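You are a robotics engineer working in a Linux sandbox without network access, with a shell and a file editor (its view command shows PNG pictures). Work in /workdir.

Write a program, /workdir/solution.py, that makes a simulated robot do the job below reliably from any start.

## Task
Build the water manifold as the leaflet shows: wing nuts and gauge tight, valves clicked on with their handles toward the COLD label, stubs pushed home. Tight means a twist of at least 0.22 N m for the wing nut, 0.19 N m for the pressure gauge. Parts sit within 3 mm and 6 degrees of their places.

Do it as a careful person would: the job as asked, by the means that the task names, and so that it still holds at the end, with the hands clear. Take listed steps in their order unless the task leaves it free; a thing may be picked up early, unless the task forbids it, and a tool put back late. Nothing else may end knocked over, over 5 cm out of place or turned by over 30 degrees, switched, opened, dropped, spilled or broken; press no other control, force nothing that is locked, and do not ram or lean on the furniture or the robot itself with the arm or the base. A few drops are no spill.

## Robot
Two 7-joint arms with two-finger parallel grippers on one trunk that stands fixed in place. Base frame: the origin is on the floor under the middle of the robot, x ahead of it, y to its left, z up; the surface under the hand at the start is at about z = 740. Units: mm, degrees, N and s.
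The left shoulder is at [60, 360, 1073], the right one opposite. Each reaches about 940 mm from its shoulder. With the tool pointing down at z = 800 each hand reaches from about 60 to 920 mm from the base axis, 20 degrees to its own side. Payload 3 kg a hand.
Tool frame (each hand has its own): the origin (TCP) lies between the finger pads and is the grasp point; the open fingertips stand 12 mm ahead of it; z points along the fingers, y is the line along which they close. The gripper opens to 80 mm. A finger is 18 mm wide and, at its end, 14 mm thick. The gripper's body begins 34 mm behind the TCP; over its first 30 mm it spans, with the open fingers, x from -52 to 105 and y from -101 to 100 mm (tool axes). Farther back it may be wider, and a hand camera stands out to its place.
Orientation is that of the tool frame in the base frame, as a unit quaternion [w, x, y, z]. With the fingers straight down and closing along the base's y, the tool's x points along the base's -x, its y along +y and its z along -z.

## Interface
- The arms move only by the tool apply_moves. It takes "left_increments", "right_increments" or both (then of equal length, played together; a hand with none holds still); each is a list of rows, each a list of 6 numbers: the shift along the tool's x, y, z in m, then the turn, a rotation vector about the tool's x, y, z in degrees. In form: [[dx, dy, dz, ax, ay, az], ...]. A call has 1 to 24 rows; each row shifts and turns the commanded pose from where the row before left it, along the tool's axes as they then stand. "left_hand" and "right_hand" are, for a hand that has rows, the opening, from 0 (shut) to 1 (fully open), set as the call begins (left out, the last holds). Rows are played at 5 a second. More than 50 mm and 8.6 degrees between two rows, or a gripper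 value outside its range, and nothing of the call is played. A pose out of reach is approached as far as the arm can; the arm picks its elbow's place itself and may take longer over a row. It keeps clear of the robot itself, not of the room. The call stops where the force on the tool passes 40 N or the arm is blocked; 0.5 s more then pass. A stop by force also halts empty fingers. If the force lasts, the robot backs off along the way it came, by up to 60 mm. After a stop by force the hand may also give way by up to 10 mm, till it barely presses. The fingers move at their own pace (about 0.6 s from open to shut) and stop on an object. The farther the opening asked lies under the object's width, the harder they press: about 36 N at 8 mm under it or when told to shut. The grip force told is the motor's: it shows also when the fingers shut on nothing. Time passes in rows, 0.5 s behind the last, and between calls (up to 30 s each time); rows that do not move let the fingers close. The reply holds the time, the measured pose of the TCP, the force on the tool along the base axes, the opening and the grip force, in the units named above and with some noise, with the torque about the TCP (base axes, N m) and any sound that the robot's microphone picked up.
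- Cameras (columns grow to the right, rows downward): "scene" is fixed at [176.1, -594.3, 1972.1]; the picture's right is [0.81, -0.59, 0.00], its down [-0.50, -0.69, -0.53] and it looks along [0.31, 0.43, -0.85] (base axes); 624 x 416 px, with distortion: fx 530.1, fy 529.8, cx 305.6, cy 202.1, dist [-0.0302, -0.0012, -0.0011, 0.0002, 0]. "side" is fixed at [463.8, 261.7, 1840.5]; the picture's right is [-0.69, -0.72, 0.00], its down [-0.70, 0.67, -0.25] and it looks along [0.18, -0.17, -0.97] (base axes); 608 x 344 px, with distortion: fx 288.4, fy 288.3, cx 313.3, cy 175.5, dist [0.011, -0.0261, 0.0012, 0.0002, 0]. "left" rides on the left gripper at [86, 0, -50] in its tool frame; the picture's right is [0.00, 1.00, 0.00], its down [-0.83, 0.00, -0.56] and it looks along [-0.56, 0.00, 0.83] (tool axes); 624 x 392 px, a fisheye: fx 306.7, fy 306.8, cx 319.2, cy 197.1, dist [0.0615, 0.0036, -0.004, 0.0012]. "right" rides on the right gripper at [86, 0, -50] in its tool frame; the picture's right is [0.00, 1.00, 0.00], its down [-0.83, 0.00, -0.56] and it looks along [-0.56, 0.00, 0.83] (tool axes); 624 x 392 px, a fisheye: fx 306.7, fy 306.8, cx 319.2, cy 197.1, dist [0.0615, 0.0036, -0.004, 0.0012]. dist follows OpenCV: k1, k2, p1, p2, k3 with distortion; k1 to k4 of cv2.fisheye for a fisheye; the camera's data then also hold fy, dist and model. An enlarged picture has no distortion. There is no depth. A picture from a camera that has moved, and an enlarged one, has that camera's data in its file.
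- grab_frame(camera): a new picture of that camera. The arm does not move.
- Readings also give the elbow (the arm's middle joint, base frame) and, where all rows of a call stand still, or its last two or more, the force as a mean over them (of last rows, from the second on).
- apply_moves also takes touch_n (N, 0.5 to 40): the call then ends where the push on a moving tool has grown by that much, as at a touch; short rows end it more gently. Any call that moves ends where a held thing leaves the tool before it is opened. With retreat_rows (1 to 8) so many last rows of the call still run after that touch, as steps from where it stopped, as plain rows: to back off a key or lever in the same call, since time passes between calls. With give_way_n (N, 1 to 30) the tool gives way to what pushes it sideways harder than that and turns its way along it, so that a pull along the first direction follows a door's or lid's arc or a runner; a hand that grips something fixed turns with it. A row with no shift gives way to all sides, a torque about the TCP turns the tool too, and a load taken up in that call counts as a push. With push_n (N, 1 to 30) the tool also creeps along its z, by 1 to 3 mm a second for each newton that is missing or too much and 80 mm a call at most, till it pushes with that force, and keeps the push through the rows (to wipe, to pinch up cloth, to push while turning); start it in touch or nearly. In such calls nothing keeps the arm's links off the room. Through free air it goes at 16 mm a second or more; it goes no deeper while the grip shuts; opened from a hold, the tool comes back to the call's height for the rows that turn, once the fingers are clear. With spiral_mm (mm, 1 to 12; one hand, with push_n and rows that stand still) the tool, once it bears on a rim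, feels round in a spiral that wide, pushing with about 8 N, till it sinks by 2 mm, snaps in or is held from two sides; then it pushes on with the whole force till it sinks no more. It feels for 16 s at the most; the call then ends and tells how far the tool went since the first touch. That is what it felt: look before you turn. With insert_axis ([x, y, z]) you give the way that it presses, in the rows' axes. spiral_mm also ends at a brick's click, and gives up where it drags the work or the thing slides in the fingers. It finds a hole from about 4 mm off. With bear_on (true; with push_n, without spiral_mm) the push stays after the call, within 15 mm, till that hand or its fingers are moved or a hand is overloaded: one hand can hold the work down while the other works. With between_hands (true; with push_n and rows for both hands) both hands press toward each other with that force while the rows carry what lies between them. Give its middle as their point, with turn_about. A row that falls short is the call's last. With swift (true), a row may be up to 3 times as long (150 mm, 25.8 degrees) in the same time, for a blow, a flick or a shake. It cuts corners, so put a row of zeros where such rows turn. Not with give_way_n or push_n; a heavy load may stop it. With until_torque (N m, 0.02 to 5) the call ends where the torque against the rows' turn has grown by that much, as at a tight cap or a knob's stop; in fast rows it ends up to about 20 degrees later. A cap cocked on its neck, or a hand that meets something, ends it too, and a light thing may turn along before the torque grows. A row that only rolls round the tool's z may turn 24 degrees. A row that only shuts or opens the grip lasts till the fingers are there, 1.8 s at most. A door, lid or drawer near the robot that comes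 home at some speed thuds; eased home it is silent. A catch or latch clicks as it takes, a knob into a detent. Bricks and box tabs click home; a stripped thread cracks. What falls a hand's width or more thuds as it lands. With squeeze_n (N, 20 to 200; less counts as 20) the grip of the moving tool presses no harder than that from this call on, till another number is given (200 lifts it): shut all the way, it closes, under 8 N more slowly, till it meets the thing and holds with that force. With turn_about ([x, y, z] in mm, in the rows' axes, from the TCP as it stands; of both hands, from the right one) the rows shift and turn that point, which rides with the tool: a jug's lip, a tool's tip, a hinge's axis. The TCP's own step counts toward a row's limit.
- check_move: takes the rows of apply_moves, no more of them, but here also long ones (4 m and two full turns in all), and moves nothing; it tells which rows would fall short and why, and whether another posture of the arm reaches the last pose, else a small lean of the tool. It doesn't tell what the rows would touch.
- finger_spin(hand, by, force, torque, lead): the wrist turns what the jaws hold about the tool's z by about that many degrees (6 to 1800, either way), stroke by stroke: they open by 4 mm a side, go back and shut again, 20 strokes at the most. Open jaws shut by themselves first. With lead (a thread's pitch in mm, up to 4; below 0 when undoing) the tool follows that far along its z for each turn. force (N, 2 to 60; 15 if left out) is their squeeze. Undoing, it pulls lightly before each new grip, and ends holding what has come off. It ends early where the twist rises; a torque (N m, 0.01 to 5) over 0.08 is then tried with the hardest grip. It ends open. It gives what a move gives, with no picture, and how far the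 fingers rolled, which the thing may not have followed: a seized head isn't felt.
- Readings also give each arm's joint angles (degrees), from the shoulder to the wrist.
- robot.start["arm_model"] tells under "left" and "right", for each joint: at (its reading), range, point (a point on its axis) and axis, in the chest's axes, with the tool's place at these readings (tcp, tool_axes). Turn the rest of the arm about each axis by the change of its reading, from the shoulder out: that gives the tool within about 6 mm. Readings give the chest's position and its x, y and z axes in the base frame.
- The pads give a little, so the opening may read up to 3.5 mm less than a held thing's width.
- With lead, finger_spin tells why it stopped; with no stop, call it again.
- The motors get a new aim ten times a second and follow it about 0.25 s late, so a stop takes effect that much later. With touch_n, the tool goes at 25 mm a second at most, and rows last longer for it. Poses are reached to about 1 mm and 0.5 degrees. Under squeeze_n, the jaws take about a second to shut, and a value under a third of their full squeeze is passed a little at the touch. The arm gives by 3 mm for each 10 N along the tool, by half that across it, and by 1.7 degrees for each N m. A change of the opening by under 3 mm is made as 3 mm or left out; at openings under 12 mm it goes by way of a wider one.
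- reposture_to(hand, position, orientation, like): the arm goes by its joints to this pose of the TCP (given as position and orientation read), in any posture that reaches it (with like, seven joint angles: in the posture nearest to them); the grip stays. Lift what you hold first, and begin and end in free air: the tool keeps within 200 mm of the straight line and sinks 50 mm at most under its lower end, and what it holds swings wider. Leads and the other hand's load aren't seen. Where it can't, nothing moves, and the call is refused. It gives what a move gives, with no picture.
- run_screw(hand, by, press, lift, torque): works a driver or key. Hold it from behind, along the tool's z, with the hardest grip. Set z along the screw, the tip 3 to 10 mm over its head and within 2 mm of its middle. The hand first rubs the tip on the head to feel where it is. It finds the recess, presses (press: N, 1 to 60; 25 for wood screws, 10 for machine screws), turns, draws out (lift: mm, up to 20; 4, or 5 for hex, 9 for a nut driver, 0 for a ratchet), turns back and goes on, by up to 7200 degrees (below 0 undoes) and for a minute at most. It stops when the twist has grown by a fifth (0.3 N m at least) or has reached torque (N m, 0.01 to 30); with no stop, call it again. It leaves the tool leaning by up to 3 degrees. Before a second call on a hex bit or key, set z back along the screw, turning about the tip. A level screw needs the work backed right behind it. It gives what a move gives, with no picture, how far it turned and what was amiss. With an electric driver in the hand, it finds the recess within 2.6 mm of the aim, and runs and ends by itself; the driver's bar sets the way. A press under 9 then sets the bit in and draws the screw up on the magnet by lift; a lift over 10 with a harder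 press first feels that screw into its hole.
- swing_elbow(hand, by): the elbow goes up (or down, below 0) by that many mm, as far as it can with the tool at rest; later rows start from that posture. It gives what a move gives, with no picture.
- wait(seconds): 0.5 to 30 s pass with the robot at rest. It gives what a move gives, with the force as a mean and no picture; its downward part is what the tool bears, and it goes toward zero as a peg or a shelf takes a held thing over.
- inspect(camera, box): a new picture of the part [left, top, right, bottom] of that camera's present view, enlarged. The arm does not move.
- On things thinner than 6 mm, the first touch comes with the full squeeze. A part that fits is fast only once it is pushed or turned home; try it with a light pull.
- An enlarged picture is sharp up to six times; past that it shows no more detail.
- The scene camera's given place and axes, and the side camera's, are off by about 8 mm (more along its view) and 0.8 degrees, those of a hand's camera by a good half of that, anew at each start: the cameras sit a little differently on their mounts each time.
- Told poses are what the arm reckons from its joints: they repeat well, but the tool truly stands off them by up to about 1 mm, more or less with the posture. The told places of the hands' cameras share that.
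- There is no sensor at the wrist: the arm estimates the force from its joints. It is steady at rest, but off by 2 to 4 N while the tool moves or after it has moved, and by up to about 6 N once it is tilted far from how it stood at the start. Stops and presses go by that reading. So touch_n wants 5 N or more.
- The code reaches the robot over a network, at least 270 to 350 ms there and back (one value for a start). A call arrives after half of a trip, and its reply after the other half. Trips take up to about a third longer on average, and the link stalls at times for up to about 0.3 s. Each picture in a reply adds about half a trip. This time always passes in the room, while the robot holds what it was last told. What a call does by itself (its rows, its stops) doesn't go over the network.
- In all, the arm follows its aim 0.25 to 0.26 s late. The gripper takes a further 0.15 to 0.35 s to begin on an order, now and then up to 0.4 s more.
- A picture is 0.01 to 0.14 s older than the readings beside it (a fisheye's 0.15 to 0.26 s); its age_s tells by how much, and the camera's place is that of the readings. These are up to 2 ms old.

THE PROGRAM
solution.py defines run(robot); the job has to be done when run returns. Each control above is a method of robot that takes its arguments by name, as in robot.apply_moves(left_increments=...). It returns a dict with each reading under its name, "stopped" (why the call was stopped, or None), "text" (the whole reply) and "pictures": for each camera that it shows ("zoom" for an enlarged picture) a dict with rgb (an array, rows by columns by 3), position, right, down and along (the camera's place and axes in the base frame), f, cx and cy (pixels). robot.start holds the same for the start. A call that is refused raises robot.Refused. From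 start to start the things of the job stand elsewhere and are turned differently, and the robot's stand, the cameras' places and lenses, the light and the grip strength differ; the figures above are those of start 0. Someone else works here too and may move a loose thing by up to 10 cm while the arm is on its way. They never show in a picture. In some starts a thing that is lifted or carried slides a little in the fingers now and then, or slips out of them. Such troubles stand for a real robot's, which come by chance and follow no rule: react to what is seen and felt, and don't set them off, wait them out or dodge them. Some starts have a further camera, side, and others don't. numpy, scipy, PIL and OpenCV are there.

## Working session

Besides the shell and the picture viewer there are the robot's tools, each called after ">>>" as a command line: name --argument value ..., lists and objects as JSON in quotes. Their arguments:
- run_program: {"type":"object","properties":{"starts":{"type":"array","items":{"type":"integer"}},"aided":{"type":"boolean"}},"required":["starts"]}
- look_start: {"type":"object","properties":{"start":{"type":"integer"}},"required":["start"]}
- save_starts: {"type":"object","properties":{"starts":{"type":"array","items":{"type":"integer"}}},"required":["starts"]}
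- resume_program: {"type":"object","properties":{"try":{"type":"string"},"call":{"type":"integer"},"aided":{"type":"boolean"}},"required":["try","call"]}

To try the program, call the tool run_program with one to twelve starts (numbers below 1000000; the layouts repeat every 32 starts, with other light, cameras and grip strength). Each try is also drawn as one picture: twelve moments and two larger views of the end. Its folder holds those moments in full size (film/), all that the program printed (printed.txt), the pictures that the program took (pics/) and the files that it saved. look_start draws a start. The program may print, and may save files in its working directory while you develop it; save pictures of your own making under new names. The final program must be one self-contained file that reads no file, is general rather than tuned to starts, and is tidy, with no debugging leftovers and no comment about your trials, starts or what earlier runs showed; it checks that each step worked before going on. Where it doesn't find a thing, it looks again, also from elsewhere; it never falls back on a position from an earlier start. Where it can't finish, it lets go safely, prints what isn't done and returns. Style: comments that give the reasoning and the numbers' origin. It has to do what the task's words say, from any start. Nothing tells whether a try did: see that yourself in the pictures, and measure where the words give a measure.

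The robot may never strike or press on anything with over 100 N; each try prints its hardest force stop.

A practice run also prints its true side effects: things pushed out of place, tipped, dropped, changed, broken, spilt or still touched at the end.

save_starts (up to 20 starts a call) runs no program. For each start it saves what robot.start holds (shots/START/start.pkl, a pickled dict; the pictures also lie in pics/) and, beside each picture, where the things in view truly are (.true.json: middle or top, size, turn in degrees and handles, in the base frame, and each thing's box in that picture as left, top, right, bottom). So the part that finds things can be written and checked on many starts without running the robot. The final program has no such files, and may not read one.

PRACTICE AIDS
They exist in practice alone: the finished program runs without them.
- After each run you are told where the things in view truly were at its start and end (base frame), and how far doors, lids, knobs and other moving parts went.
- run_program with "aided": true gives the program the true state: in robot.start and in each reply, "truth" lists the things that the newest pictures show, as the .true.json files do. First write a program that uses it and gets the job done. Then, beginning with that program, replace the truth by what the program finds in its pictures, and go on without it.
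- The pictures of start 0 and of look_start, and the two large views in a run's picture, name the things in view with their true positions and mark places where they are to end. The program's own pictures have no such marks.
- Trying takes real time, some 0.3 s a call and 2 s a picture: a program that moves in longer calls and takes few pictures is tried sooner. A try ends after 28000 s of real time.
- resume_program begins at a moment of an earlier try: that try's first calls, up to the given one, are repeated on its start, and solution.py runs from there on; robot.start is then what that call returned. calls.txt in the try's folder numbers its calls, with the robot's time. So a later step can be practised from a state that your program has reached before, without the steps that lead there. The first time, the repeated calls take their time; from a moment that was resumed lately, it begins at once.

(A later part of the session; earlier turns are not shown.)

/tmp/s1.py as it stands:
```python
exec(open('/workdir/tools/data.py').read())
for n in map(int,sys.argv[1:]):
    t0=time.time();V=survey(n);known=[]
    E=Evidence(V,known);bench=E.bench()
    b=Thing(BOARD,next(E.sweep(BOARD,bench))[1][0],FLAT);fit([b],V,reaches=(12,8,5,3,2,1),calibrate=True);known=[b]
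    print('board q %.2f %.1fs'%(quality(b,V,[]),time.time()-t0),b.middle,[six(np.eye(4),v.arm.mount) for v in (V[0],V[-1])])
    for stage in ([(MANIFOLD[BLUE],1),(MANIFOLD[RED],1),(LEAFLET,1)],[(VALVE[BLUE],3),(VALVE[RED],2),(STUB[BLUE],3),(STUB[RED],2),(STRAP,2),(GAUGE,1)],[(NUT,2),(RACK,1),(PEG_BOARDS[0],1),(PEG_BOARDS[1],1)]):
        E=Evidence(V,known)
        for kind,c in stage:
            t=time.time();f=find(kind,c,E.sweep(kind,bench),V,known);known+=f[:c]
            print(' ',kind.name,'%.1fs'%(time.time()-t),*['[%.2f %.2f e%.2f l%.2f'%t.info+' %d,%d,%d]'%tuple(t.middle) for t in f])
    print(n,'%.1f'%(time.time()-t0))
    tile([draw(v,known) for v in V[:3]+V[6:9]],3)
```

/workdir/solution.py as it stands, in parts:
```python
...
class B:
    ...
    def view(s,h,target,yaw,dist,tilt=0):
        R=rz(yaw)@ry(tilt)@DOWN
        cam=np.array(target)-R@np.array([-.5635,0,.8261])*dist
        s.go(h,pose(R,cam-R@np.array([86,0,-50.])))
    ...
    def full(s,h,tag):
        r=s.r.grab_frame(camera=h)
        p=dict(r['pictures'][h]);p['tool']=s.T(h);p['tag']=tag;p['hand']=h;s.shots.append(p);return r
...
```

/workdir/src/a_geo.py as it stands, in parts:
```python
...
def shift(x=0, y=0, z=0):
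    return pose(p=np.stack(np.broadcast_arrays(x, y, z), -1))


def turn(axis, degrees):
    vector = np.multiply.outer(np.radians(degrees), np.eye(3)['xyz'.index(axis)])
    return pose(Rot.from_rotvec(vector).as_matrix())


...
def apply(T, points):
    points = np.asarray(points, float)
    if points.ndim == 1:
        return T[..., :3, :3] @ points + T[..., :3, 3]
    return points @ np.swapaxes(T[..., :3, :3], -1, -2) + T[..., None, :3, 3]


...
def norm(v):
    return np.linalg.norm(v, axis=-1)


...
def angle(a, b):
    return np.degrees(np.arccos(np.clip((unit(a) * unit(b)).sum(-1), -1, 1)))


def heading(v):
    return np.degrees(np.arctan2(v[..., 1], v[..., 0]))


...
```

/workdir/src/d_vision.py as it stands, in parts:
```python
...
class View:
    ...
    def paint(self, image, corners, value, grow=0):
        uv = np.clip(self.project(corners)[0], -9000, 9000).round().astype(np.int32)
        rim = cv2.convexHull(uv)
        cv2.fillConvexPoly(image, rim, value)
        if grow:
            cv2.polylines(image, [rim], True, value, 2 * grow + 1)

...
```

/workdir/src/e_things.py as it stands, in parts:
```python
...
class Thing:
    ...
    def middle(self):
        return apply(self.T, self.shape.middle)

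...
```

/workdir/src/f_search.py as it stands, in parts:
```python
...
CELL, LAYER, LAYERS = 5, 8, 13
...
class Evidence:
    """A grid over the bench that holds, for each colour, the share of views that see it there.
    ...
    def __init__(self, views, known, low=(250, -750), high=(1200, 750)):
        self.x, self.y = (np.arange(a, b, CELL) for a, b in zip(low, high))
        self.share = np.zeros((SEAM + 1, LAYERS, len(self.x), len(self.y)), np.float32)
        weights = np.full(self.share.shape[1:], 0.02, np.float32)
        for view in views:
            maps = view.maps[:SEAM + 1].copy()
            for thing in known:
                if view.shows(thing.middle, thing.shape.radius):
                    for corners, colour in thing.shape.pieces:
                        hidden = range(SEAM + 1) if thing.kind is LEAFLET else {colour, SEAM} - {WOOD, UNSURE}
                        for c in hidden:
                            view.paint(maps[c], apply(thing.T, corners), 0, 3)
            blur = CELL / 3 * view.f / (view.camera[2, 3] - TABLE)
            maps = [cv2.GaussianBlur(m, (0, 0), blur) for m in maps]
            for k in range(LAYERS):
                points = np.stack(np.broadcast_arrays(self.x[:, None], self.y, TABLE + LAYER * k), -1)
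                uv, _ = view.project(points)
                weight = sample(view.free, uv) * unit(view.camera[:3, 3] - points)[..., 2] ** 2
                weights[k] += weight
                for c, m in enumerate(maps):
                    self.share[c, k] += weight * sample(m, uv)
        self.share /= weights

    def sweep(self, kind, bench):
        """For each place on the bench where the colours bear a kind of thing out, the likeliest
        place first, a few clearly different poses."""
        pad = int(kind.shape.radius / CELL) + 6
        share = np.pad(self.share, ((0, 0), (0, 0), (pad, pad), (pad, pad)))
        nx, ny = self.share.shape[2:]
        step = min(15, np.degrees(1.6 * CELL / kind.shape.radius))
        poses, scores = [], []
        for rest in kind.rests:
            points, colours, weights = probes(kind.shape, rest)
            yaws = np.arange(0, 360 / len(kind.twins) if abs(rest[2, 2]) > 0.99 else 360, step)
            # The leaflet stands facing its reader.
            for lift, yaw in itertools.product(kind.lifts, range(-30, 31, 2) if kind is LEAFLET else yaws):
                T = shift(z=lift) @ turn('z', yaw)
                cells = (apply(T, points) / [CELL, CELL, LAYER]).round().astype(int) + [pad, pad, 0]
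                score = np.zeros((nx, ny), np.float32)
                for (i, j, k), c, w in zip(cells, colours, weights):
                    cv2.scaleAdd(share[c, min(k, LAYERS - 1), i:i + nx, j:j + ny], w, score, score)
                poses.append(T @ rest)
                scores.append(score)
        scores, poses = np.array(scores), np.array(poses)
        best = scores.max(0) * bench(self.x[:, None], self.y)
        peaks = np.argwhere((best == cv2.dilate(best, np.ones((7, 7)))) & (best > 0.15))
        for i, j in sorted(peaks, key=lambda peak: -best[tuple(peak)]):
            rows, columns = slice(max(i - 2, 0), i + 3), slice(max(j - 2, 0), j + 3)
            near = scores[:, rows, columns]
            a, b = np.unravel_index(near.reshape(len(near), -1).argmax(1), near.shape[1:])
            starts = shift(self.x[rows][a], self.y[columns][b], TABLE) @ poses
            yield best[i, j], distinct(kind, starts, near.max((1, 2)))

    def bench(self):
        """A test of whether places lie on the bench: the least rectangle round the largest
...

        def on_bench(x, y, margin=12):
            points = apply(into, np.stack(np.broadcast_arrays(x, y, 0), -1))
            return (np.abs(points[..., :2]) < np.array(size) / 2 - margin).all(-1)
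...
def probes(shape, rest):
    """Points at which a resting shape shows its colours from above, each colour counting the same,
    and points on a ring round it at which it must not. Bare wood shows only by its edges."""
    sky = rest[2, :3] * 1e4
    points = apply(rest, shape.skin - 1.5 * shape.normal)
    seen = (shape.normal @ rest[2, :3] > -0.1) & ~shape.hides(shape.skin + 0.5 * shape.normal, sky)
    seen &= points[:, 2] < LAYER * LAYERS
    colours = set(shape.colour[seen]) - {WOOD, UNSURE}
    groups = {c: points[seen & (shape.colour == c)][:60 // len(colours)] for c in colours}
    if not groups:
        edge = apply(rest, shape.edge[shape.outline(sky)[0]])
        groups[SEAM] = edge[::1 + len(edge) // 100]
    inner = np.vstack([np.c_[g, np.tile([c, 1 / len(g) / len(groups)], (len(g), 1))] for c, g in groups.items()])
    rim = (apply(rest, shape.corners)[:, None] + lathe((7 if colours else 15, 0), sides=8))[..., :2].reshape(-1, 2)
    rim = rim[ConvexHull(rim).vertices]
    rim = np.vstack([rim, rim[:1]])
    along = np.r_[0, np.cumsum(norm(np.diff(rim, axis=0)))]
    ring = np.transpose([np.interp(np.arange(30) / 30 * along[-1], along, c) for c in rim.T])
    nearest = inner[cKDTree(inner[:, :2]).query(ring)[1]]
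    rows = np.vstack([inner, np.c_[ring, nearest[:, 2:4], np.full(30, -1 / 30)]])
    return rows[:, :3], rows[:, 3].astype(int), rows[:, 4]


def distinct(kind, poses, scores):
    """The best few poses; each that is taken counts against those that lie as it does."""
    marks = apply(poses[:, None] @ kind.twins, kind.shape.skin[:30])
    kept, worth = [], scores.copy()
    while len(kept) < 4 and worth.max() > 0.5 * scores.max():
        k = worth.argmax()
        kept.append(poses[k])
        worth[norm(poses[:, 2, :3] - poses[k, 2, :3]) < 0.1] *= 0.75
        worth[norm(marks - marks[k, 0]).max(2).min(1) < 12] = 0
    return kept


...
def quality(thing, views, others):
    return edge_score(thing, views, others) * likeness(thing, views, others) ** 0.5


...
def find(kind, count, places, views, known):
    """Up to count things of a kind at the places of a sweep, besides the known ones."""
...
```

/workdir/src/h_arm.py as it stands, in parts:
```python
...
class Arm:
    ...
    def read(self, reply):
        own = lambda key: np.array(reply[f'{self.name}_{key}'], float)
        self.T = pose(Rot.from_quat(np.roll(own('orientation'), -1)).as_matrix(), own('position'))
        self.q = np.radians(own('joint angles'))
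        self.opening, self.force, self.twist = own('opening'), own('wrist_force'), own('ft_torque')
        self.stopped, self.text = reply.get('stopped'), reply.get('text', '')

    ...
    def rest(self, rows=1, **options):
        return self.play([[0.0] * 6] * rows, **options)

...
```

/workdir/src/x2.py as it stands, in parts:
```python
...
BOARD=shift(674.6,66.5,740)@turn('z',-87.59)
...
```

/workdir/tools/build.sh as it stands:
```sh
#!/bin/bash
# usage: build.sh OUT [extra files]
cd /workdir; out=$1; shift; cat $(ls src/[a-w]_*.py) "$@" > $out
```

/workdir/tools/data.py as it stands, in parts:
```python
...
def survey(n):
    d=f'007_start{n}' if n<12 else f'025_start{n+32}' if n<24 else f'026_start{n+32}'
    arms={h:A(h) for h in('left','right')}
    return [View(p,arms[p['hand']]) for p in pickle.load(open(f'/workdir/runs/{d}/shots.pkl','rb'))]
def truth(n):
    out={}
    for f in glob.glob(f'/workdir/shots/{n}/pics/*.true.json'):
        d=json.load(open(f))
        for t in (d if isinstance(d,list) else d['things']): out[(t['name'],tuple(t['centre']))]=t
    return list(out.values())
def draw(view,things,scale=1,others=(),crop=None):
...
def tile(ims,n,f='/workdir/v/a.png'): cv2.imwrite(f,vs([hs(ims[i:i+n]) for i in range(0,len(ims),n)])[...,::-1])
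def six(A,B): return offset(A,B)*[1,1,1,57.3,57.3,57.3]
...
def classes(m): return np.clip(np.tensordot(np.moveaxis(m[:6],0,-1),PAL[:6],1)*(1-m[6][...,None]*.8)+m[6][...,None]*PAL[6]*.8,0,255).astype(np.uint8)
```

```bash
cd /workdir; python3 - <<'E'
s=open('src/f_search.py').read()
s=s.replace("""                        hidden = range(SEAM + 1) if thing.kind is LEAFLET else {colour, SEAM} - {WOOD, UNSURE}
                        for c in hidden:
                            view.paint(maps[c], apply(thing.T, corners), 0, 3)
""","""                        # Something may lie on a thing, but the leaflet is printed in all colours.
                        for c in range(SEAM + 1) if thing.kind is LEAFLET else {colour, WOOD, SEAM} - {UNSURE}:
                            view.paint(maps[c], apply(thing.T, corners), int(c == WOOD), 3)
""")
s=s.replace("""        share = np.pad(self.share, (""","""        share = np.pad(self.share * bench(self.x[:, None], self.y), (""")
s=s.replace("""        best = scores.max(0) * bench(self.x[:, None], self.y)
""","""        best = scores.max(0)
""")
s=s.replace("(best > 0.15))","(best > 0.5))")
old=s[s.index("    nearest = inner[cKDTree"):s.index("    return rows[:, :3]")]
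s=s.replace(old,"""    heights = inner[cKDTree(inner[:, :2]).query(ring)[1], 2]
    rows = np.vstack([inner, np.c_[ring, heights, np.tile([WOOD, 1 / 30] if colours else [SEAM, -1 / 30], (30, 1))]])
""")
s=s.replace("and points on a ring round it at which it must not. Bare wood shows only by its edges.","and a ring round it that must be clear. A thing of bare wood shows only by its edges.")
s=s.replace("""                score = np.zeros((nx, ny), np.float32)
""","""                score = np.full((nx, ny), -weights[colours == WOOD].sum(), np.float32)
""").replace("(best > 0.5))","(best > 0.05))")
s=s.replace("""        def on_bench(x, y, margin=12):""","""        def on_bench(x, y, margin=0):""")
s+='''

def rack_under(stubs):
    """The rack is as good as invisible, but the stubs stand along its middle from end to end."""
    a, b = max(itertools.combinations([stub.middle for stub in stubs], 2), key=lambda ends: norm(ends[0] - ends[1]))
    return Thing(RACK, shift(*(a + b)[:2] / 2, TABLE) @ turn('z', heading(a - b)), FLAT)
'''
open('src/f_search.py','w').write(s)
E
sed -i 's/(RACK,1),//; s/^    print(n,.%.1f/    known.append(rack_under([t for t in known if t.kind in STUB.values()]))\n&/' /tmp/s1.py
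time python3 /tmp/s1.py 0 2
```

```text
board q 0.55 2.8s [674.83  66.37 775.44] [array([ 0.02, -2.32, -9.23, -0.05,  0.31,  0.23]), array([-0.2 , -3.89, -5.89, -0.01,  0.03, -0.45])]
  cold manifold 2.4s [0.49 0.47 e0.55 l0.72 543,59,761]
  hot manifold 2.3s [0.36 0.56 e0.66 l0.73 827,18,761]
  leaflet 1.9s [0.25 0.04 e0.15 l0.07 622,32,894]
  blue valve 1.7s [0.60 0.50 e0.54 l0.85 587,397,761] [0.42 0.48 e0.52 l0.84 595,336,761] [0.44 0.44 e0.49 l0.78 516,479,757]
  red valve 1.3s [0.59 0.50 e0.54 l0.86 516,390,751] [0.44 0.50 e0.53 l0.89 820,250,752]
  blue stub 1.2s [0.34 0.51 e0.59 l0.75 860,-300,794] [0.25 0.47 e0.55 l0.74 837,-261,794] [0.24 0.43 e0.54 l0.63 791,-181,794] [0.26 0.18 e0.26 l0.50 877,-277,759] [0.28 0.04 e0.16 l0.08 886,-315,758]
  red stub 0.3s [0.29 0.48 e0.55 l0.76 814,-221,794] [0.56 0.42 e0.49 l0.74 884,-340,792]
  strap 1.9s [0.46 0.43 e0.56 l0.59 711,-346,749] [0.30 0.35 e0.42 l0.71 1080,194,748] [0.25 0.25 e0.35 l0.54 1091,233,749] [0.25 0.12 e0.30 l0.17 598,-250,747]
  gauge 0.4s [0.29 0.60 e0.67 l0.81 813,387,767]
  wing nut 0.5s [0.52 0.44 e0.56 l0.63 514,-403,750] [0.54 0.42 e0.53 l0.64 516,-285,749]
  peg board 0.6s [0.43 0.62 e0.63 l0.97 607,381,750]
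  gauge stand 0.2s [0.59 0.62 e0.63 l1.00 737,330,750]
0 21.8
board q 0.52 2.6s [592.29 152.26 775.51] [array([ 4.51,  4.16,  2.84, -0.28, -0.  , -0.28]), array([-0.24,  5.15,  6.05,  0.22, -0.13, -0.21])]
  cold manifold 2.5s [0.38 0.51 e0.60 l0.72 725,209,762]
  hot manifold 1.9s [0.34 0.50 e0.59 l0.73 840,166,762]
  leaflet 1.9s [0.24 0.04 e0.12 l0.12 501,57,894]
  blue valve 1.4s [0.54 0.50 e0.56 l0.80 481,419,751] [0.65 0.47 e0.50 l0.88 749,465,751] [0.57 0.45 e0.51 l0.80 734,520,751]
  red valve 1.2s [0.64 0.49 e0.52 l0.90 596,402,762] [0.50 0.46 e0.49 l0.88 444,343,751]
  blue stub 0.6s [0.38 0.45 e0.55 l0.67 695,-169,794] [0.48 0.44 e0.54 l0.65 694,-77,794] [0.39 0.44 e0.53 l0.67 695,-216,795]
  red stub 0.4s [0.56 0.48 e0.54 l0.79 694,-123,795] [0.58 0.45 e0.52 l0.77 694,-262,795]
  strap 2.0s [0.32 0.43 e0.52 l0.70 923,397,758] [0.38 0.34 e0.42 l0.67 916,301,743] [0.42 0.33 e0.47 l0.47 816,-100,747] [0.43 0.28 e0.42 l0.45 983,25,753] [0.45 0.24 e0.34 l0.50 943,32,750]
  gauge 3.2s [0.56 0.16 e0.19 l0.72 623,342,780] [0.22 0.12 e0.17 l0.51 745,472,763]
  wing nut 1.3s [0.43 0.26 e0.36 l0.52 938,63,749] [0.47 0.25 e0.29 l0.75 1062,252,749] [0.51 0.22 e0.26 l0.71 951,29,749] [0.44 0.21 e0.23 l0.80 937,443,751] [0.41 0.17 e0.22 l0.59 840,-69,755]
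  peg board 0.5s [0.61 0.61 e0.62 l0.98 569,470,750]
  gauge stand 0.2s [0.73 0.65 e0.65 l1.00 686,429,750]
2 23.8
real	0m47.921s
user	0m46.439s
sys	0m0.751s
```

View /workdir/v/a.png

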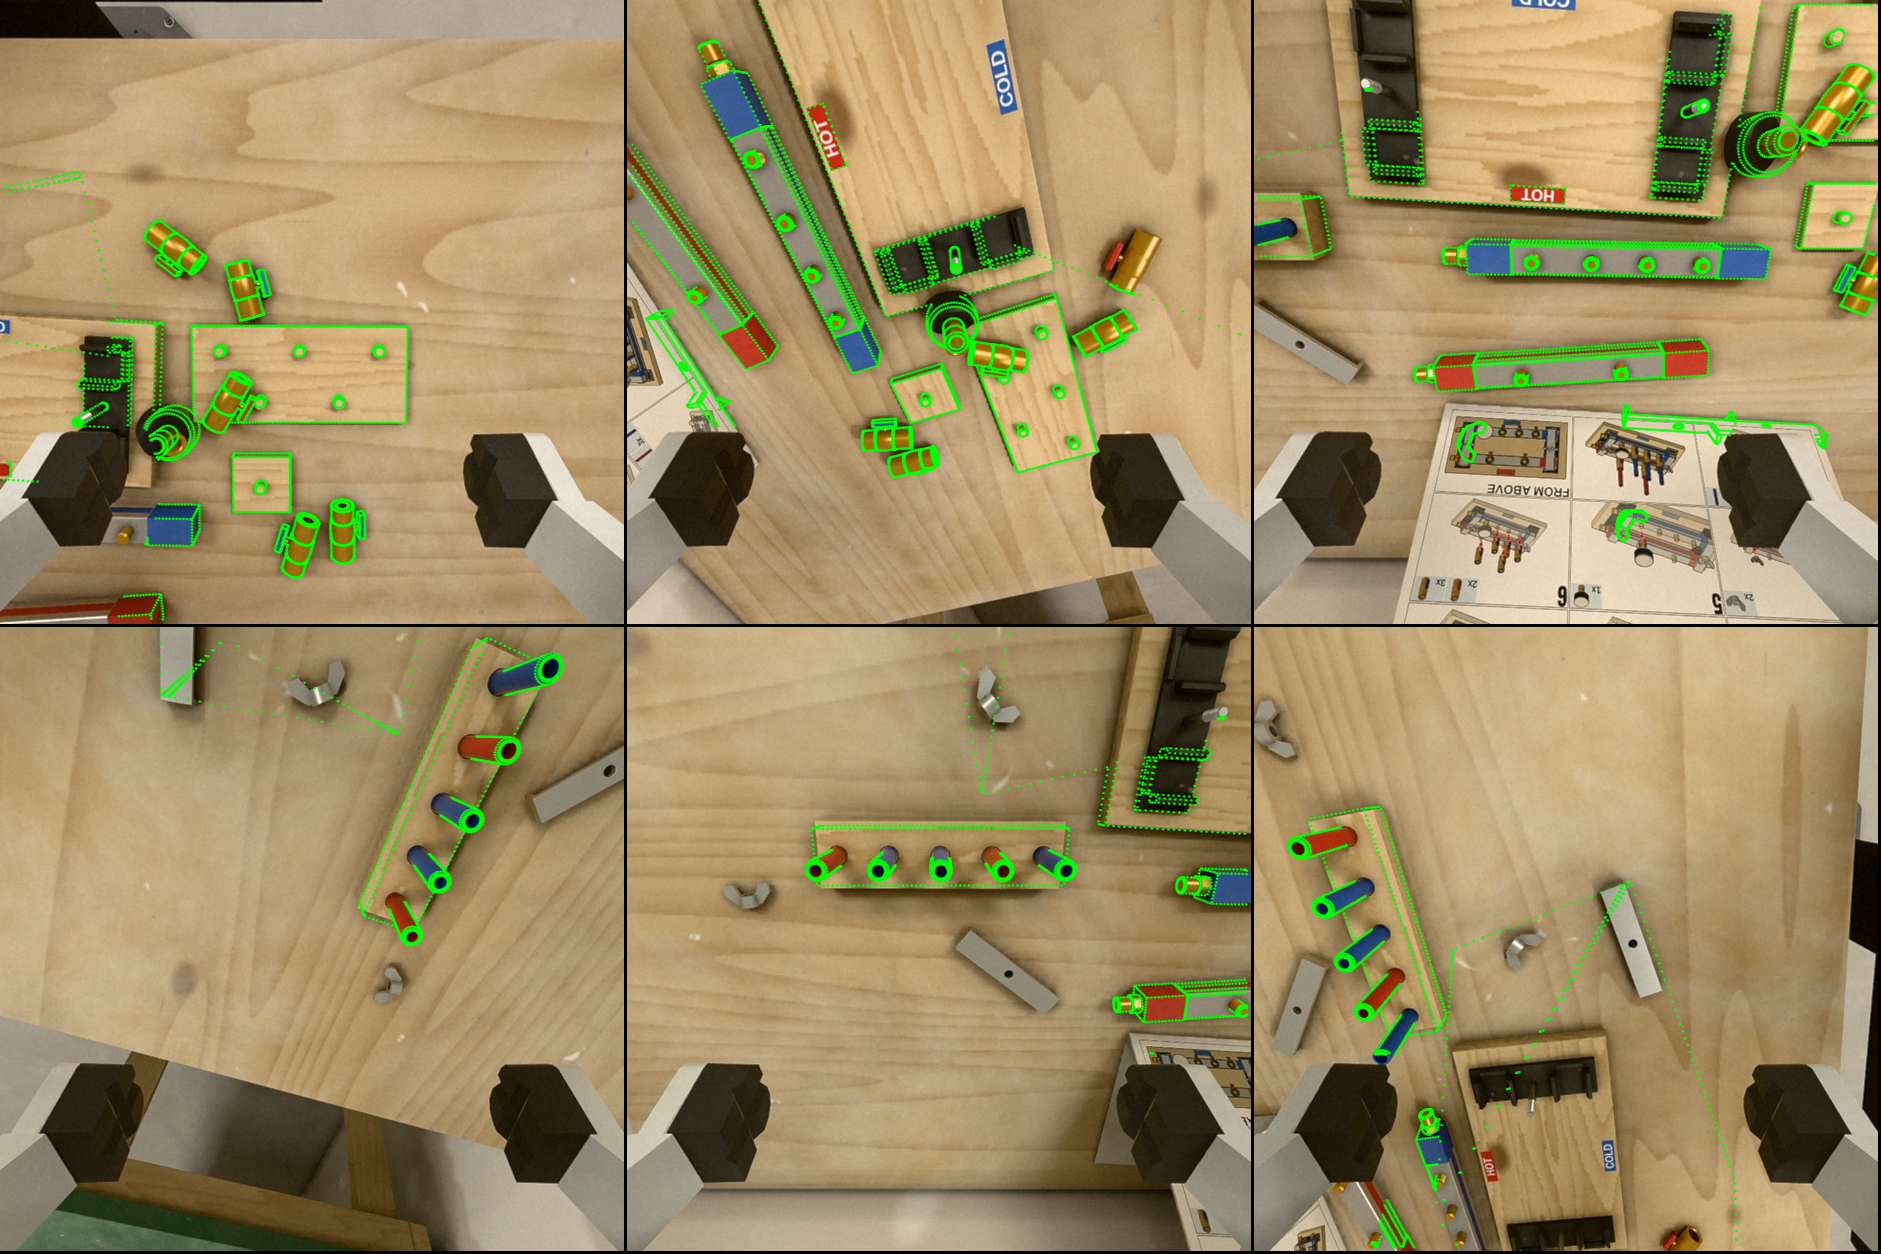

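```bash
cd /workdir; python3 - <<'E'
s=open('src/f_search.py').read()
old=s[s.index("            points, colours, weights = probes(kind.shape, rest)"):s.index("        scores, poses = np.array")]
s=s.replace(old,"""            inner, ring = probes(kind.shape, rest)
            yaws = np.arange(0, 360 / len(kind.twins) if abs(rest[2, 2]) > 0.99 else 360, step)
            # The leaflet stands facing its reader.
            for lift, yaw in itertools.product(kind.lifts, range(-30, 31, 2) if kind is LEAFLET else yaws):
                T = shift(z=lift) @ turn('z', yaw)
                poses.append(T @ rest)
                scores.append(agreement(T, inner) * (agreement(T, ring) + (ring[0, 3] == SEAM)))
""")
s=s.replace("""        step = min(15,""","""
        def agreement(T, rows):
            cells = (apply(T, rows[:, :3]) / [CELL, CELL, LAYER]).round().astype(int) + [pad, pad, 0]
            total = np.zeros((nx, ny), np.float32)
            for (i, j, k), (colour, weight) in zip(cells, rows[:, 3:]):
                cv2.scaleAdd(share[int(colour), min(k, LAYERS - 1), i:i + nx, j:j + ny], weight, total, total)
            return total

        step = min(15,""")
old=s[s.index("    rows = np.vstack([inner, np.c_[ring"):s.index("def distinct(")]
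s=s.replace(old,"""    return inner, np.c_[ring, heights, np.tile([WOOD, 1 / 30] if colours else [SEAM, -1 / 30], (30, 1))]


""")
s=s.replace("(best > 0.05))","(best > 0.1))")
open('src/f_search.py','w').write(s)
E
cat > /tmp/s1.py <<'E'
exec(open('/workdir/tools/data.py').read())
for n in map(int,sys.argv[1:]):
    t0=time.time();V=survey(n);known=[]
    E=Evidence(V,known);bench=E.bench()
    b=Thing(BOARD,next(E.sweep(BOARD,bench))[1][0],FLAT);fit([b],V,reaches=(12,8,5,3,2,1),calibrate=True);known=[b]
    print(n,'board q %.2f %.1fs'%(quality(b,V,[]),time.time()-t0),b.middle,[six(np.eye(4),v.arm.mount) for v in (V[0],V[-1])])
    for stage in ([(MANIFOLD[BLUE],1),(MANIFOLD[RED],1),(LEAFLET,1)],[(VALVE[BLUE],3),(VALVE[RED],2),(STUB[BLUE],3),(STUB[RED],2),(STRAP,2),(GAUGE,1)],[(NUT,2),(PEG_BOARDS[0],1),(PEG_BOARDS[1],1)]):
        E=Evidence(V,known)
        for kind,c in stage:
            t=time.time();f=find(kind,c,E.sweep(kind,bench if kind is not LEAFLET else lambda x,y:bench(x,y)&(x>b.middle[0]+100)),V,known);known+=f[:c]
            print(' ',kind.name,'%.1fs'%(time.time()-t),*['[%.2f %.2f e%.2f l%.2f'%t.info+' %d,%d,%d]'%tuple(t.middle) for t in f])
    known.append(rack_under([t for t in known if t.kind in STUB.values()]))
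    print(n,'%.1f'%(time.time()-t0))
    tile([draw(v,known) for v in V[:3]+V[6:9]],3)
    pickle.dump(([(t.kind.name,t.T,getattr(t,'info',None)) for t in known],[V[0].arm.mount,V[-1].arm.mount],[v.slack for v in V]),open(f'/tmp/found{n}.pkl','wb'))
E
time python3 /tmp/s1.py 0 2
```

```text
0 board q 0.55 2.8s [674.83  66.37 775.44] [array([ 0.02, -2.32, -9.23, -0.05,  0.31,  0.23]), array([-0.2 , -3.89, -5.89, -0.01,  0.03, -0.45])]
  cold manifold 2.3s [0.51 0.47 e0.55 l0.72 543,59,761]
  hot manifold 2.2s [0.44 0.56 e0.66 l0.73 827,18,761]
  leaflet 0.9s [0.25 0.34 e0.48 l0.50 1008,162,895]
  blue valve 1.5s [0.62 0.50 e0.54 l0.85 587,397,761] [0.65 0.49 e0.53 l0.86 595,336,761] [0.48 0.44 e0.49 l0.78 516,479,757]
  red valve 1.2s [0.62 0.50 e0.54 l0.86 516,390,751] [0.72 0.48 e0.51 l0.90 820,250,751]
  blue stub 0.5s [0.46 0.49 e0.60 l0.66 860,-300,794] [0.51 0.48 e0.59 l0.67 791,-181,793] [0.45 0.47 e0.58 l0.65 837,-260,794]
  red stub 0.3s [0.51 0.50 e0.58 l0.75 814,-221,794] [0.60 0.42 e0.49 l0.74 884,-340,792]
  strap 3.1s [0.54 0.56 e0.70 l0.65 622,-189,747] [0.53 0.42 e0.55 l0.58 711,-346,749] [0.25 0.06 e0.12 l0.28 823,387,749] [0.28 0.05 e0.12 l0.17 568,-263,746] [0.25 0.05 e0.10 l0.19 480,-267,749]
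  gauge 0.4s [0.44 0.59 e0.66 l0.81 813,387,767]
  wing nut 0.4s [0.52 0.44 e0.56 l0.63 514,-403,750] [0.56 0.42 e0.53 l0.64 516,-285,749]
  peg board 0.6s [0.62 0.61 e0.62 l0.97 607,381,750]
  gauge stand 0.2s [0.72 0.61 e0.61 l1.00 737,330,750]
0 20.4
2 board q 0.52 2.4s [592.29 152.26 775.51] [array([ 4.51,  4.16,  2.84, -0.28, -0.  , -0.28]), array([-0.24,  5.15,  6.05,  0.22, -0.13, -0.21])]
  cold manifold 1.7s [0.46 0.51 e0.60 l0.72 725,209,762]
  hot manifold 1.7s [0.44 0.50 e0.59 l0.73 840,166,762]
  leaflet 0.2s [0.29 0.42 e0.52 l0.66 1008,238,894]
  blue valve 1.3s [0.58 0.50 e0.56 l0.80 481,419,751] [0.67 0.47 e0.50 l0.88 749,465,751] [0.60 0.45 e0.51 l0.80 734,520,751]
  red valve 1.1s [0.67 0.49 e0.52 l0.90 596,402,762] [0.71 0.43 e0.46 l0.89 444,343,751]
  blue stub 0.5s [0.48 0.45 e0.55 l0.67 695,-169,794] [0.55 0.44 e0.54 l0.65 694,-77,794] [0.48 0.44 e0.53 l0.67 695,-216,795]
  red stub 0.4s [0.61 0.48 e0.54 l0.79 694,-123,795] [0.62 0.45 e0.52 l0.77 694,-262,795]
  strap 1.8s [0.67 0.56 e0.60 l0.86 456,-112,753] [0.44 0.33 e0.47 l0.47 816,-100,747] [0.38 0.21 e0.28 l0.58 316,-561,740] [0.34 0.18 e0.27 l0.47 437,-562,735] [0.33 0.11 e0.17 l0.43 486,-562,736]
  gauge 2.9s [0.59 0.16 e0.19 l0.72 623,342,780] [0.33 0.12 e0.17 l0.51 745,472,763]
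  wing nut 2.1s [0.44 0.37 e0.53 l0.49 567,-124,749] [0.33 0.26 e0.42 l0.38 735,-356,752] [0.38 0.09 e0.16 l0.33 282,-549,752] [0.36 0.08 e0.14 l0.33 330,-549,751]
  peg board 0.5s [0.64 0.61 e0.62 l0.98 569,470,750]
  gauge stand 0.2s [0.74 0.65 e0.65 l1.00 686,429,750]
2 20.6
real	0m43.470s
user	0m42.668s
sys	0m0.698s
```

```bash
cd /workdir; (python3 /tmp/s1.py $(seq 1 2 31) > /tmp/odd.txt 2>&1 &) ; python3 /tmp/s1.py $(seq 4 2 30) > /tmp/even.txt 2>&1; sleep 45; tail -2 /tmp/odd.txt /tmp/even.txt
cat > tools/chk.py <<'E'
exec(open('/workdir/tools/data.py').read())
KINDS={k.name:k for k in [BOARD,LEAFLET,RACK,STRAP,NUT,GAUGE,*PEG_BOARDS,*MANIFOLD.values(),*VALVE.values(),*STUB.values()]}
TN={'board':'manifold backboard','strap':'clamp strap','blue valve':'shutoff valve','red valve':'shutoff valve','blue stub':'pipe stub','red stub':'pipe stub'}
def load(n):
    f,m,sl=pickle.load(open(f'/tmp/found{n}.pkl','rb'));out=[]
    for name,T,info in f: t=Thing(KINDS[name],T);t.info=info;out.append(t)
    return out,m,sl
def views(n):
    V=survey(n);_,m,sl=load(n);V[0].arm.mount,V[-1].arm.mount=m
    for v,s in zip(V,sl): v.slack=s
    return V
if __name__=='__main__':
  for n in range(32):
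    th,_,_=load(n);tr=truth(n);msg=[]
    for t in th:
        c=[x for x in tr if x['name']==TN.get(t.kind.name,t.kind.name)];q=t.info[1] if t.info else 1
        tilt=angle(t.T[:3,2],UP);s=''
        if c:
            x=min(c,key=lambda x:norm(x['centre']-t.middle));d=norm(x['centre']-t.middle)
            dy=(heading(t.T[:3,0])-x['yaw']+180)%360-180
            if t.kind in(STRAP,NUT): dy=(dy+90)%180-90
            if t.kind.round: dy=0
            if (d>3 and not(t.kind is NUT and d>40)) or (d<40 and (abs(tilt-x['tilt'])>7 or abs(dy)>12)): s=' d%.0f tilt%.0f/%d dy%.0f'%(d,tilt,x['tilt'],dy)
        if s or q<(.25 if t.kind is LEAFLET else .36): msg.append('%s q%.2f%s'%(t.kind.name,q,s))
    print(n,len(th),'; '.join(msg))
E
python3 tools/chk.py
```

```text
0 22 
1 22 blue valve q0.36; blue valve q0.35; red valve q0.39 d4 tilt103/101 dy-1; red valve q0.38 d5 tilt91/92 dy1
2 22 strap q0.56 d5 tilt3/0 dy0; strap q0.33 d1 tilt12/0 dy-1; gauge q0.16; wing nut q0.37 d3 tilt81/90 dy0; wing nut q0.26
3 22 board q1.00 d5 tilt0/0 dy1; cold manifold q0.27 d10 tilt7/0 dy0; hot manifold q0.26 d4 tilt2/0 dy-0; blue valve q0.32 d8 tilt94/92 dy-8; blue valve q0.25 d8 tilt90/92 dy-173; blue valve q0.24 d5 tilt92/92 dy-169; red valve q0.34 d8 tilt94/92 dy-9; red valve q0.11 d642 tilt3/74 dy-119; blue stub q0.24 d6 tilt7/0 dy0; blue stub q0.21 d8 tilt7/0 dy0; blue stub q0.15 d10 tilt2/0 dy0; red stub q0.24 d6 tilt1/0 dy0; red stub q0.18 d8 tilt2/0 dy0; strap q0.38 d4 tilt9/0 dy1; strap q0.30 d7 tilt2/0 dy0; wing nut q0.20 d10 tilt96/90 dy0; wing nut q0.12; peg board q0.33; gauge stand q0.31
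4 22 blue stub q0.51 d4 tilt0/0 dy0; red stub q0.54 d4 tilt1/0 dy0; wing nut q0.33
5 22 wing nut q0.33
6 22 leaflet q0.21; blue valve q0.38 d3 tilt77/78 dy60; wing nut q0.36
7 22 red valve q0.44 d5 tilt89/91 dy180
8 22 board q1.00 d5 tilt0/0 dy1; cold manifold q0.20; hot manifold q0.23 d6 tilt1/0 dy1; leaflet q0.16; blue valve q0.36 d8 tilt77/77 dy1; blue valve q0.30 d9 tilt103/103 dy-0; blue valve q0.28; red valve q0.33 d5 tilt107/75 dy-153; red valve q0.25 d7 tilt90/92 dy5; blue stub q0.29 d7 tilt8/0 dy0; blue stub q0.24; blue stub q0.18 d6 tilt6/0 dy0; red stub q0.29; red stub q0.26 d4 tilt3/0 dy0; strap q0.41 d9 tilt1/0 dy1; strap q0.30; gauge q0.30; wing nut q0.22; wing nut q0.19 d3 tilt81/90 dy5
9 20 board q1.00 d305 tilt0/0 dy23; hot manifold q0.24 d3 tilt5/0 dy0; leaflet q0.21; blue valve q0.38 d7 tilt91/92 dy2; blue valve q0.36 d6 tilt91/92 dy0; blue valve q0.21 d6 tilt93/92 dy-2; red valve q0.30 d5 tilt101/101 dy-17; red valve q0.26 d2 tilt86/92 dy16; blue stub q0.21 d7 tilt0/0 dy0; blue stub q0.19 d15 tilt2/0 dy0; blue stub q0.16 d9 tilt1/0 dy0; red stub q0.22 d13 tilt1/0 dy0; red stub q0.19 d266 tilt89/0 dy0; strap q0.35 d12 tilt3/0 dy-0; strap q0.31 d9 tilt10/0 dy0; wing nut q0.25; wing nut q0.16; peg board q0.32
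10 22 blue stub q0.41 d5 tilt1/0 dy0; blue stub q0.40 d4 tilt1/0 dy0; blue stub q0.38 d5 tilt1/0 dy0; red stub q0.43 d5 tilt1/0 dy0; strap q0.46 d4 tilt1/0 dy-0; wing nut q0.32; wing nut q0.24
11 22 leaflet q0.08; strap q0.26 d987 tilt15/0 dy-77
12 22 board q1.00 d244 tilt0/0 dy85; cold manifold q0.11 d63 tilt28/0 dy-4; hot manifold q0.10 d423 tilt1/0 dy-177; leaflet q0.12; blue valve q0.26 d10 tilt91/92 dy2; blue valve q0.18 d10 tilt87/92 dy179; blue valve q0.11 d112 tilt96/92 dy-40; red valve q0.24 d6 tilt93/92 dy-2; red valve q0.10 d445 tilt6/92 dy8; blue stub q0.23 d10 tilt5/0 dy0; blue stub q0.19 d14 tilt5/0 dy0; blue stub q0.13 d392 tilt3/0 dy0; red stub q0.27 d12 tilt5/0 dy0; red stub q0.22 d10 tilt0/0 dy0; strap q0.24 d12 tilt178/0 dy-0; strap q0.24 d316 tilt29/0 dy-86; gauge q0.27; wing nut q0.18; wing nut q0.16; peg board q0.13; gauge stand q0.25
13 22 board q1.00 d4 tilt0/0 dy0; cold manifold q0.26 d4 tilt2/0 dy1; hot manifold q0.30 d9 tilt1/0 dy1; blue valve q0.34 d9 tilt91/92 dy1; blue valve q0.28 d5 tilt93/92 dy-4; blue valve q0.27 d7 tilt91/92 dy2; red valve q0.27 d5 tilt92/92 dy-1; red valve q0.26 d4 tilt93/92 dy-6; blue stub q0.38 d3 tilt0/0 dy0; blue stub q0.32 d3 tilt1/0 dy0; blue stub q0.31 d3 tilt1/0 dy0; red stub q0.36 d3 tilt2/0 dy0; red stub q0.36 d8 tilt0/0 dy0; strap q0.41 d5 tilt4/0 dy0; strap q0.38 d5 tilt2/0 dy0; wing nut q0.30 d3 tilt91/90 dy0; wing nut q0.28; gauge stand q0.34
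14 22 leaflet q0.22; strap q0.51 d2 tilt10/0 dy-0
15 22 leaflet q0.12; wing nut q0.22
16 22 
17 22 cold manifold q0.36 d3 tilt3/0 dy1; hot manifold q0.37 d4 tilt2/0 dy0; leaflet q0.08; blue valve q0.35; red valve q0.39 d4 tilt92/92 dy-0; red valve q0.31; blue stub q0.36 d6 tilt0/0 dy0; blue stub q0.36 d6 tilt2/0 dy0; blue stub q0.33 d6 tilt2/0 dy0; red stub q0.41 d8 tilt1/0 dy0; strap q0.51 d2 tilt11/0 dy0; gauge q0.13; wing nut q0.24 d6 tilt92/90 dy-0; gauge stand q0.31
18 22 hot manifold q0.39 d4 tilt4/0 dy-1; leaflet q0.11; blue valve q0.35; blue valve q0.34 d4 tilt91/92 dy0; blue valve q0.29 d6 tilt95/92 dy-25; red valve q0.44 d3 tilt90/92 dy6; red valve q0.35 d3 tilt88/91 dy-15
19 22 leaflet q0.04; wing nut q0.21
20 22 blue stub q0.34; red stub q0.32; wing nut q0.28
21 22 leaflet q0.07; blue stub q0.35; blue stub q0.34; strap q0.45 d4 tilt3/0 dy0; wing nut q0.27; wing nut q0.21
22 22 hot manifold q0.44 d6 tilt2/0 dy-1; leaflet q0.21; blue stub q0.36 d5 tilt6/0 dy0; blue stub q0.35 d6 tilt4/0 dy0; blue stub q0.30; red stub q0.33; red stub q0.33 d4 tilt3/0 dy0; strap q0.53 d3 tilt13/0 dy0; strap q0.44 d4 tilt1/0 dy-0; wing nut q0.31 d4 tilt90/90 dy-0; wing nut q0.25
23 21 leaflet q0.05; blue valve q0.32 d3 tilt87/92 dy176; blue valve q0.28; blue valve q0.23 d7 tilt94/91 dy-72; red valve q0.27; red valve q0.26 d9 tilt91/90 dy-2; wing nut q0.25; wing nut q0.24
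24 22 leaflet q0.08; red valve q0.37 d2 tilt83/75 dy-22; blue stub q0.51 d4 tilt1/0 dy0; blue stub q0.43 d4 tilt1/0 dy0; blue stub q0.41 d4 tilt1/0 dy0; red stub q0.48 d4 tilt1/0 dy0; strap q0.54 d519 tilt141/0 dy88; wing nut q0.30 d4 tilt85/90 dy-4; wing nut q0.18
25 22 leaflet q0.06; blue valve q0.47 d1 tilt91/91 dy16; blue valve q0.41 d1 tilt91/91 dy-104; strap q0.36; gauge q0.12
26 22 leaflet q0.05; gauge q0.14; wing nut q0.34; wing nut q0.34
27 22 cold manifold q0.32; hot manifold q0.24 d4 tilt2/0 dy0; blue valve q0.30 d3 tilt94/92 dy-111; blue valve q0.28 d6 tilt90/92 dy174; blue valve q0.21; red valve q0.24 d6 tilt81/78 dy-4; gauge q0.23; wing nut q0.32; peg board q0.33; gauge stand q0.34
28 22 blue valve q0.41 d6 tilt91/92 dy5; wing nut q0.30tail: option used in invalid context -- 2
Traceback (most recent call last):
  File "/workdir/tools/chk.py", line 14, in <module>
    th,_,_=load(n);tr=truth(n);msg=[]
           ~~~~^^^
  File "/workdir/tools/chk.py", line 5, in load
    f,m,sl=pickle.load(open(f'/tmp/found{n}.pkl','rb'));out=[]
                       ~~~~^^^^^^^^^^^^^^^^^^^^^^^^^^^
FileNotFoundError: [Errno 2] No such file or directory: '/tmp/found29.pkl'
```

```bash
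cd /workdir; grep -h "board q" /tmp/odd.txt /tmp/even.txt | sed 's/array//g' | sort -n | cut -c1-150; cat > /tmp/s2.py <<'E'
exec(open('/workdir/tools/data.py').read())
ims=[]
for n in (9,12,11,24,19,23):
    V=survey(n);E=Evidence(V,[]);b=E.bench();im=classes(E.share[:,3]*np.array([1,1,1,1,1,1,0])[:,None,None]);im[~b(E.x[:,None],E.y)]//=2
    ims.append(cv2.resize(im[::-1,::-1],None,fx=2,fy=2,interpolation=0))
    print(n,[(round(float(s),2),p[0][:2,3]) for s,p in itertools.islice(E.sweep(BOARD,b),3)])
tile(ims,3)
E
python3 /tmp/s2.py
```

```text
1 board q 0.47 2.9s [580.84 -60.38 775.44] [([-0.73, -1.48, -1.97,  0.03, -0.63, -0.27]), ([-3.24,  5.17,  0.52, -0.03, -0.14, -0.41])]
3 board q 0.38 2.8s [477.73   3.56 775.48] [([-3.14, -2.33,  1.85, -0.42,  0.34, -0.31]), ([-2.98,  5.38, -7.72, -0.55,  0.23, -0.75])]
4 board q 0.57 3.0s [601.73 149.62 775.47] [([ 2.14,  4.38, -3.09,  0.37, -0.04, -0.07]), ([-3.07, -3.91, -5.59, -0.16, -0.04, -0.15])]
5 board q 0.55 2.6s [614.46 -43.97 775.45] [([ 3.29, -4.08, -3.63, -0.28, -0.18,  0.43]), ([-3.12,  3.04, -4.36, -0.09, -0.33, -0.6 ])]
6 board q 0.55 3.0s [645.88 -16.24 775.47] [([ 0.32,  3.74, -2.45,  0.04, -0.  , -0.24]), ([ 0.23,  2.13, -3.53, -0.23, -0.4 , -0.11])]
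7 board q 0.50 2.5s [485.23  90.46 775.48] [([ 0.63,  3.93,  0.07, -0.03, -0.51, -0.3 ]), ([ 0.6 , -0.82, -0.45, -0.22, -0.18, -0.39])]
8 board q 0.47 2.7s [407.69  -4.62 775.44] [([ -5.89,   2.56, -10.36,  -0.28,   0.57,  -0.6 ]), ([ 1.5 , -1.56, -7.54, -0.26, -0.11, -0.48])]
9 board q 0.05 2.4s [746.98 120.11 775.52] [([-1.65, -1.26,  0.69,  0.01,  0.24,  0.56]), ([ 0.22, -3.12,  2.27, -0.06,  0.02, -0.16])]
10 board q 0.51 2.6s [600.15  -1.54 775.49] [([-3.76,  0.3 , -9.55,  0.09, -0.27,  0.03]), ([ 2.97, -3.53, -2.29, -0.24, -0.25, -0.19])]
11 board q 0.52 2.4s [483.86 -95.72 775.52] [([ 0.04, -2.47,  0.07, -0.28,  0.21, -0.32]), ([-4.17, -1.05,  5.01, -0.21, -0.38, -0.08])]
12 board q 0.08 2.7s [ 832.88 -162.3   775.48] [([ 1.14,  0.92, -2.87, -0.07, -0.21, -0.62]), ([ 7.99, -0.26, -2.68, -0.68, -0.42,  0.2 ])]
13 board q 0.41 2.8s [487.7   -3.18 775.51] [([-0.99, -0.29, -8.09, -0.41, -0.  , -0.15]), ([-3.07,  0.51,  8.34,  0.05, -0.12, -0.37])]
14 board q 0.49 2.6s [511.58  -9.64 775.46] [([-3.33, -6.32, -4.99,  0.23,  0.  , -0.43]), ([-0.8 ,  1.35, -1.45, -0.09, -0.28, -0.39])]
15 board q 0.53 2.6s [659.64  26.39 775.49] [([ 0.82,  4.2 , -4.77,  0.12,  0.41,  0.11]), ([-1.07,  1.46,  3.35,  0.11,  0.25,  0.06])]
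16 board q 0.53 2.6s [598.65 -21.61 775.48] [([-1.2 ,  3.42,  2.59, -0.08, -0.16, -0.33]), ([-0.64, -1.4 , -3.64,  0.41,  0.03,  0.36])]
17 board q 0.47 2.6s [538.02   4.67 775.49] [([ 0.4 ,  0.92, -1.72, -0.11,  0.07, -0.35]), ([ 0.95, -0.26,  0.2 , -0.21, -0.2 , -0.75])]
18 board q 0.47 2.7s [582.5  -63.37 775.52] [([-1.72, -1.48, -3.97, -0.06,  0.09, -0.35]), ([-0.8 ,  1.06,  0.35,  0.29, -0.29,  0.03])]
19 board q 0.51 2.7s [658.66  -3.59 775.51] [([-2.35,  1.95,  9.64, -0.16, -0.03, -0.25]), ([ 4.59, -3.05,  1.86, -0.37, -0.45, -0.14])]
20 board q 0.48 2.5s [488.32 -23.24 775.54] [([-0.09, -0.49,  1.21, -0.42, -0.22,  0.22]), ([ 5.33,  2.74, -3.17, -0.08,  0.12, -0.36])]
21 board q 0.47 2.4s [539.17 -72.72 775.56] [([ 2.1 , -5.81,  6.74,  0.16,  0.18,  0.42]), ([ 1.15,  2.54, -6.9 ,  0.14,  0.02, -0.13])]
22 board q 0.55 2.7s [599.67  98.09 775.41] [([ 1.75,  5.74, -9.37,  0.38,  0.21,  0.14]), ([ 1.47,  4.05, -4.75,  0.02,  0.13, -0.46])]
23 board q 0.50 2.3s [ 515.34 -121.71  775.46] [([ 1.14,  0.39, -0.79,  0.4 ,  0.34,  0.03]), ([ -2.26,   1.21, -10.58,   0.16,  -0.13,   0.03])]
24 board q 0.55 2.6s [600.39  49.95 775.43] [([-1.36,  3.17, -7.59,  0.09, -0.44,  0.35]), ([ 2.79,  2.14,  1.29, -0.04,  0.17,  0.09])]
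26 board q 0.52 2.7s [575.43  40.68 775.49] [([ 1.93, -0.86, -0.12,  0.37, -0.21, -0.27]), ([-1.98, -2.65,  0.88, -0.38,  0.7 ,  0.15])]
28 board q 0.52 2.2s [466.84 -25.45 775.53] [([-1.7 ,  0.03, -0.68,  0.07, -0.35,  0.16]), ([-0.14, -1.68,  1.5 , -0.18, -0.01, -0.02])]
30 board q 0.39 2.4s [ 526.54 -129.64  775.52] [([-1.12, -2.26, -2.22, -0.25,  0.25, -0.51]), ([ 2.72,  0.53, 11.99, -0.09,  0.13, -0.2 ])]
9 [(0.5, array([750., 120.])), (0.5, array([445.,  70.])), (0.42, array([780.,   0.]))]
12 [(0.41, array([ 830., -165.])), (0.41, array([660.,  15.])), (0.35, array([740., 195.]))]
11 [(0.54, array([480., -95.])), (0.37, array([ 695., -265.])), (0.35, array([ 670., -260.]))]
24 [(0.52, array([600.,  50.])), (0.45, array([775., 155.])), (0.43, array([785., 275.]))]
19 [(0.51, array([655.,  -5.])), (0.39, array([725., 195.])), (0.35, array([720., -50.]))]
23 [(0.5, array([ 520., -120.])), (0.42, array([820., -45.])), (0.39, array([ 825., -170.]))]
```

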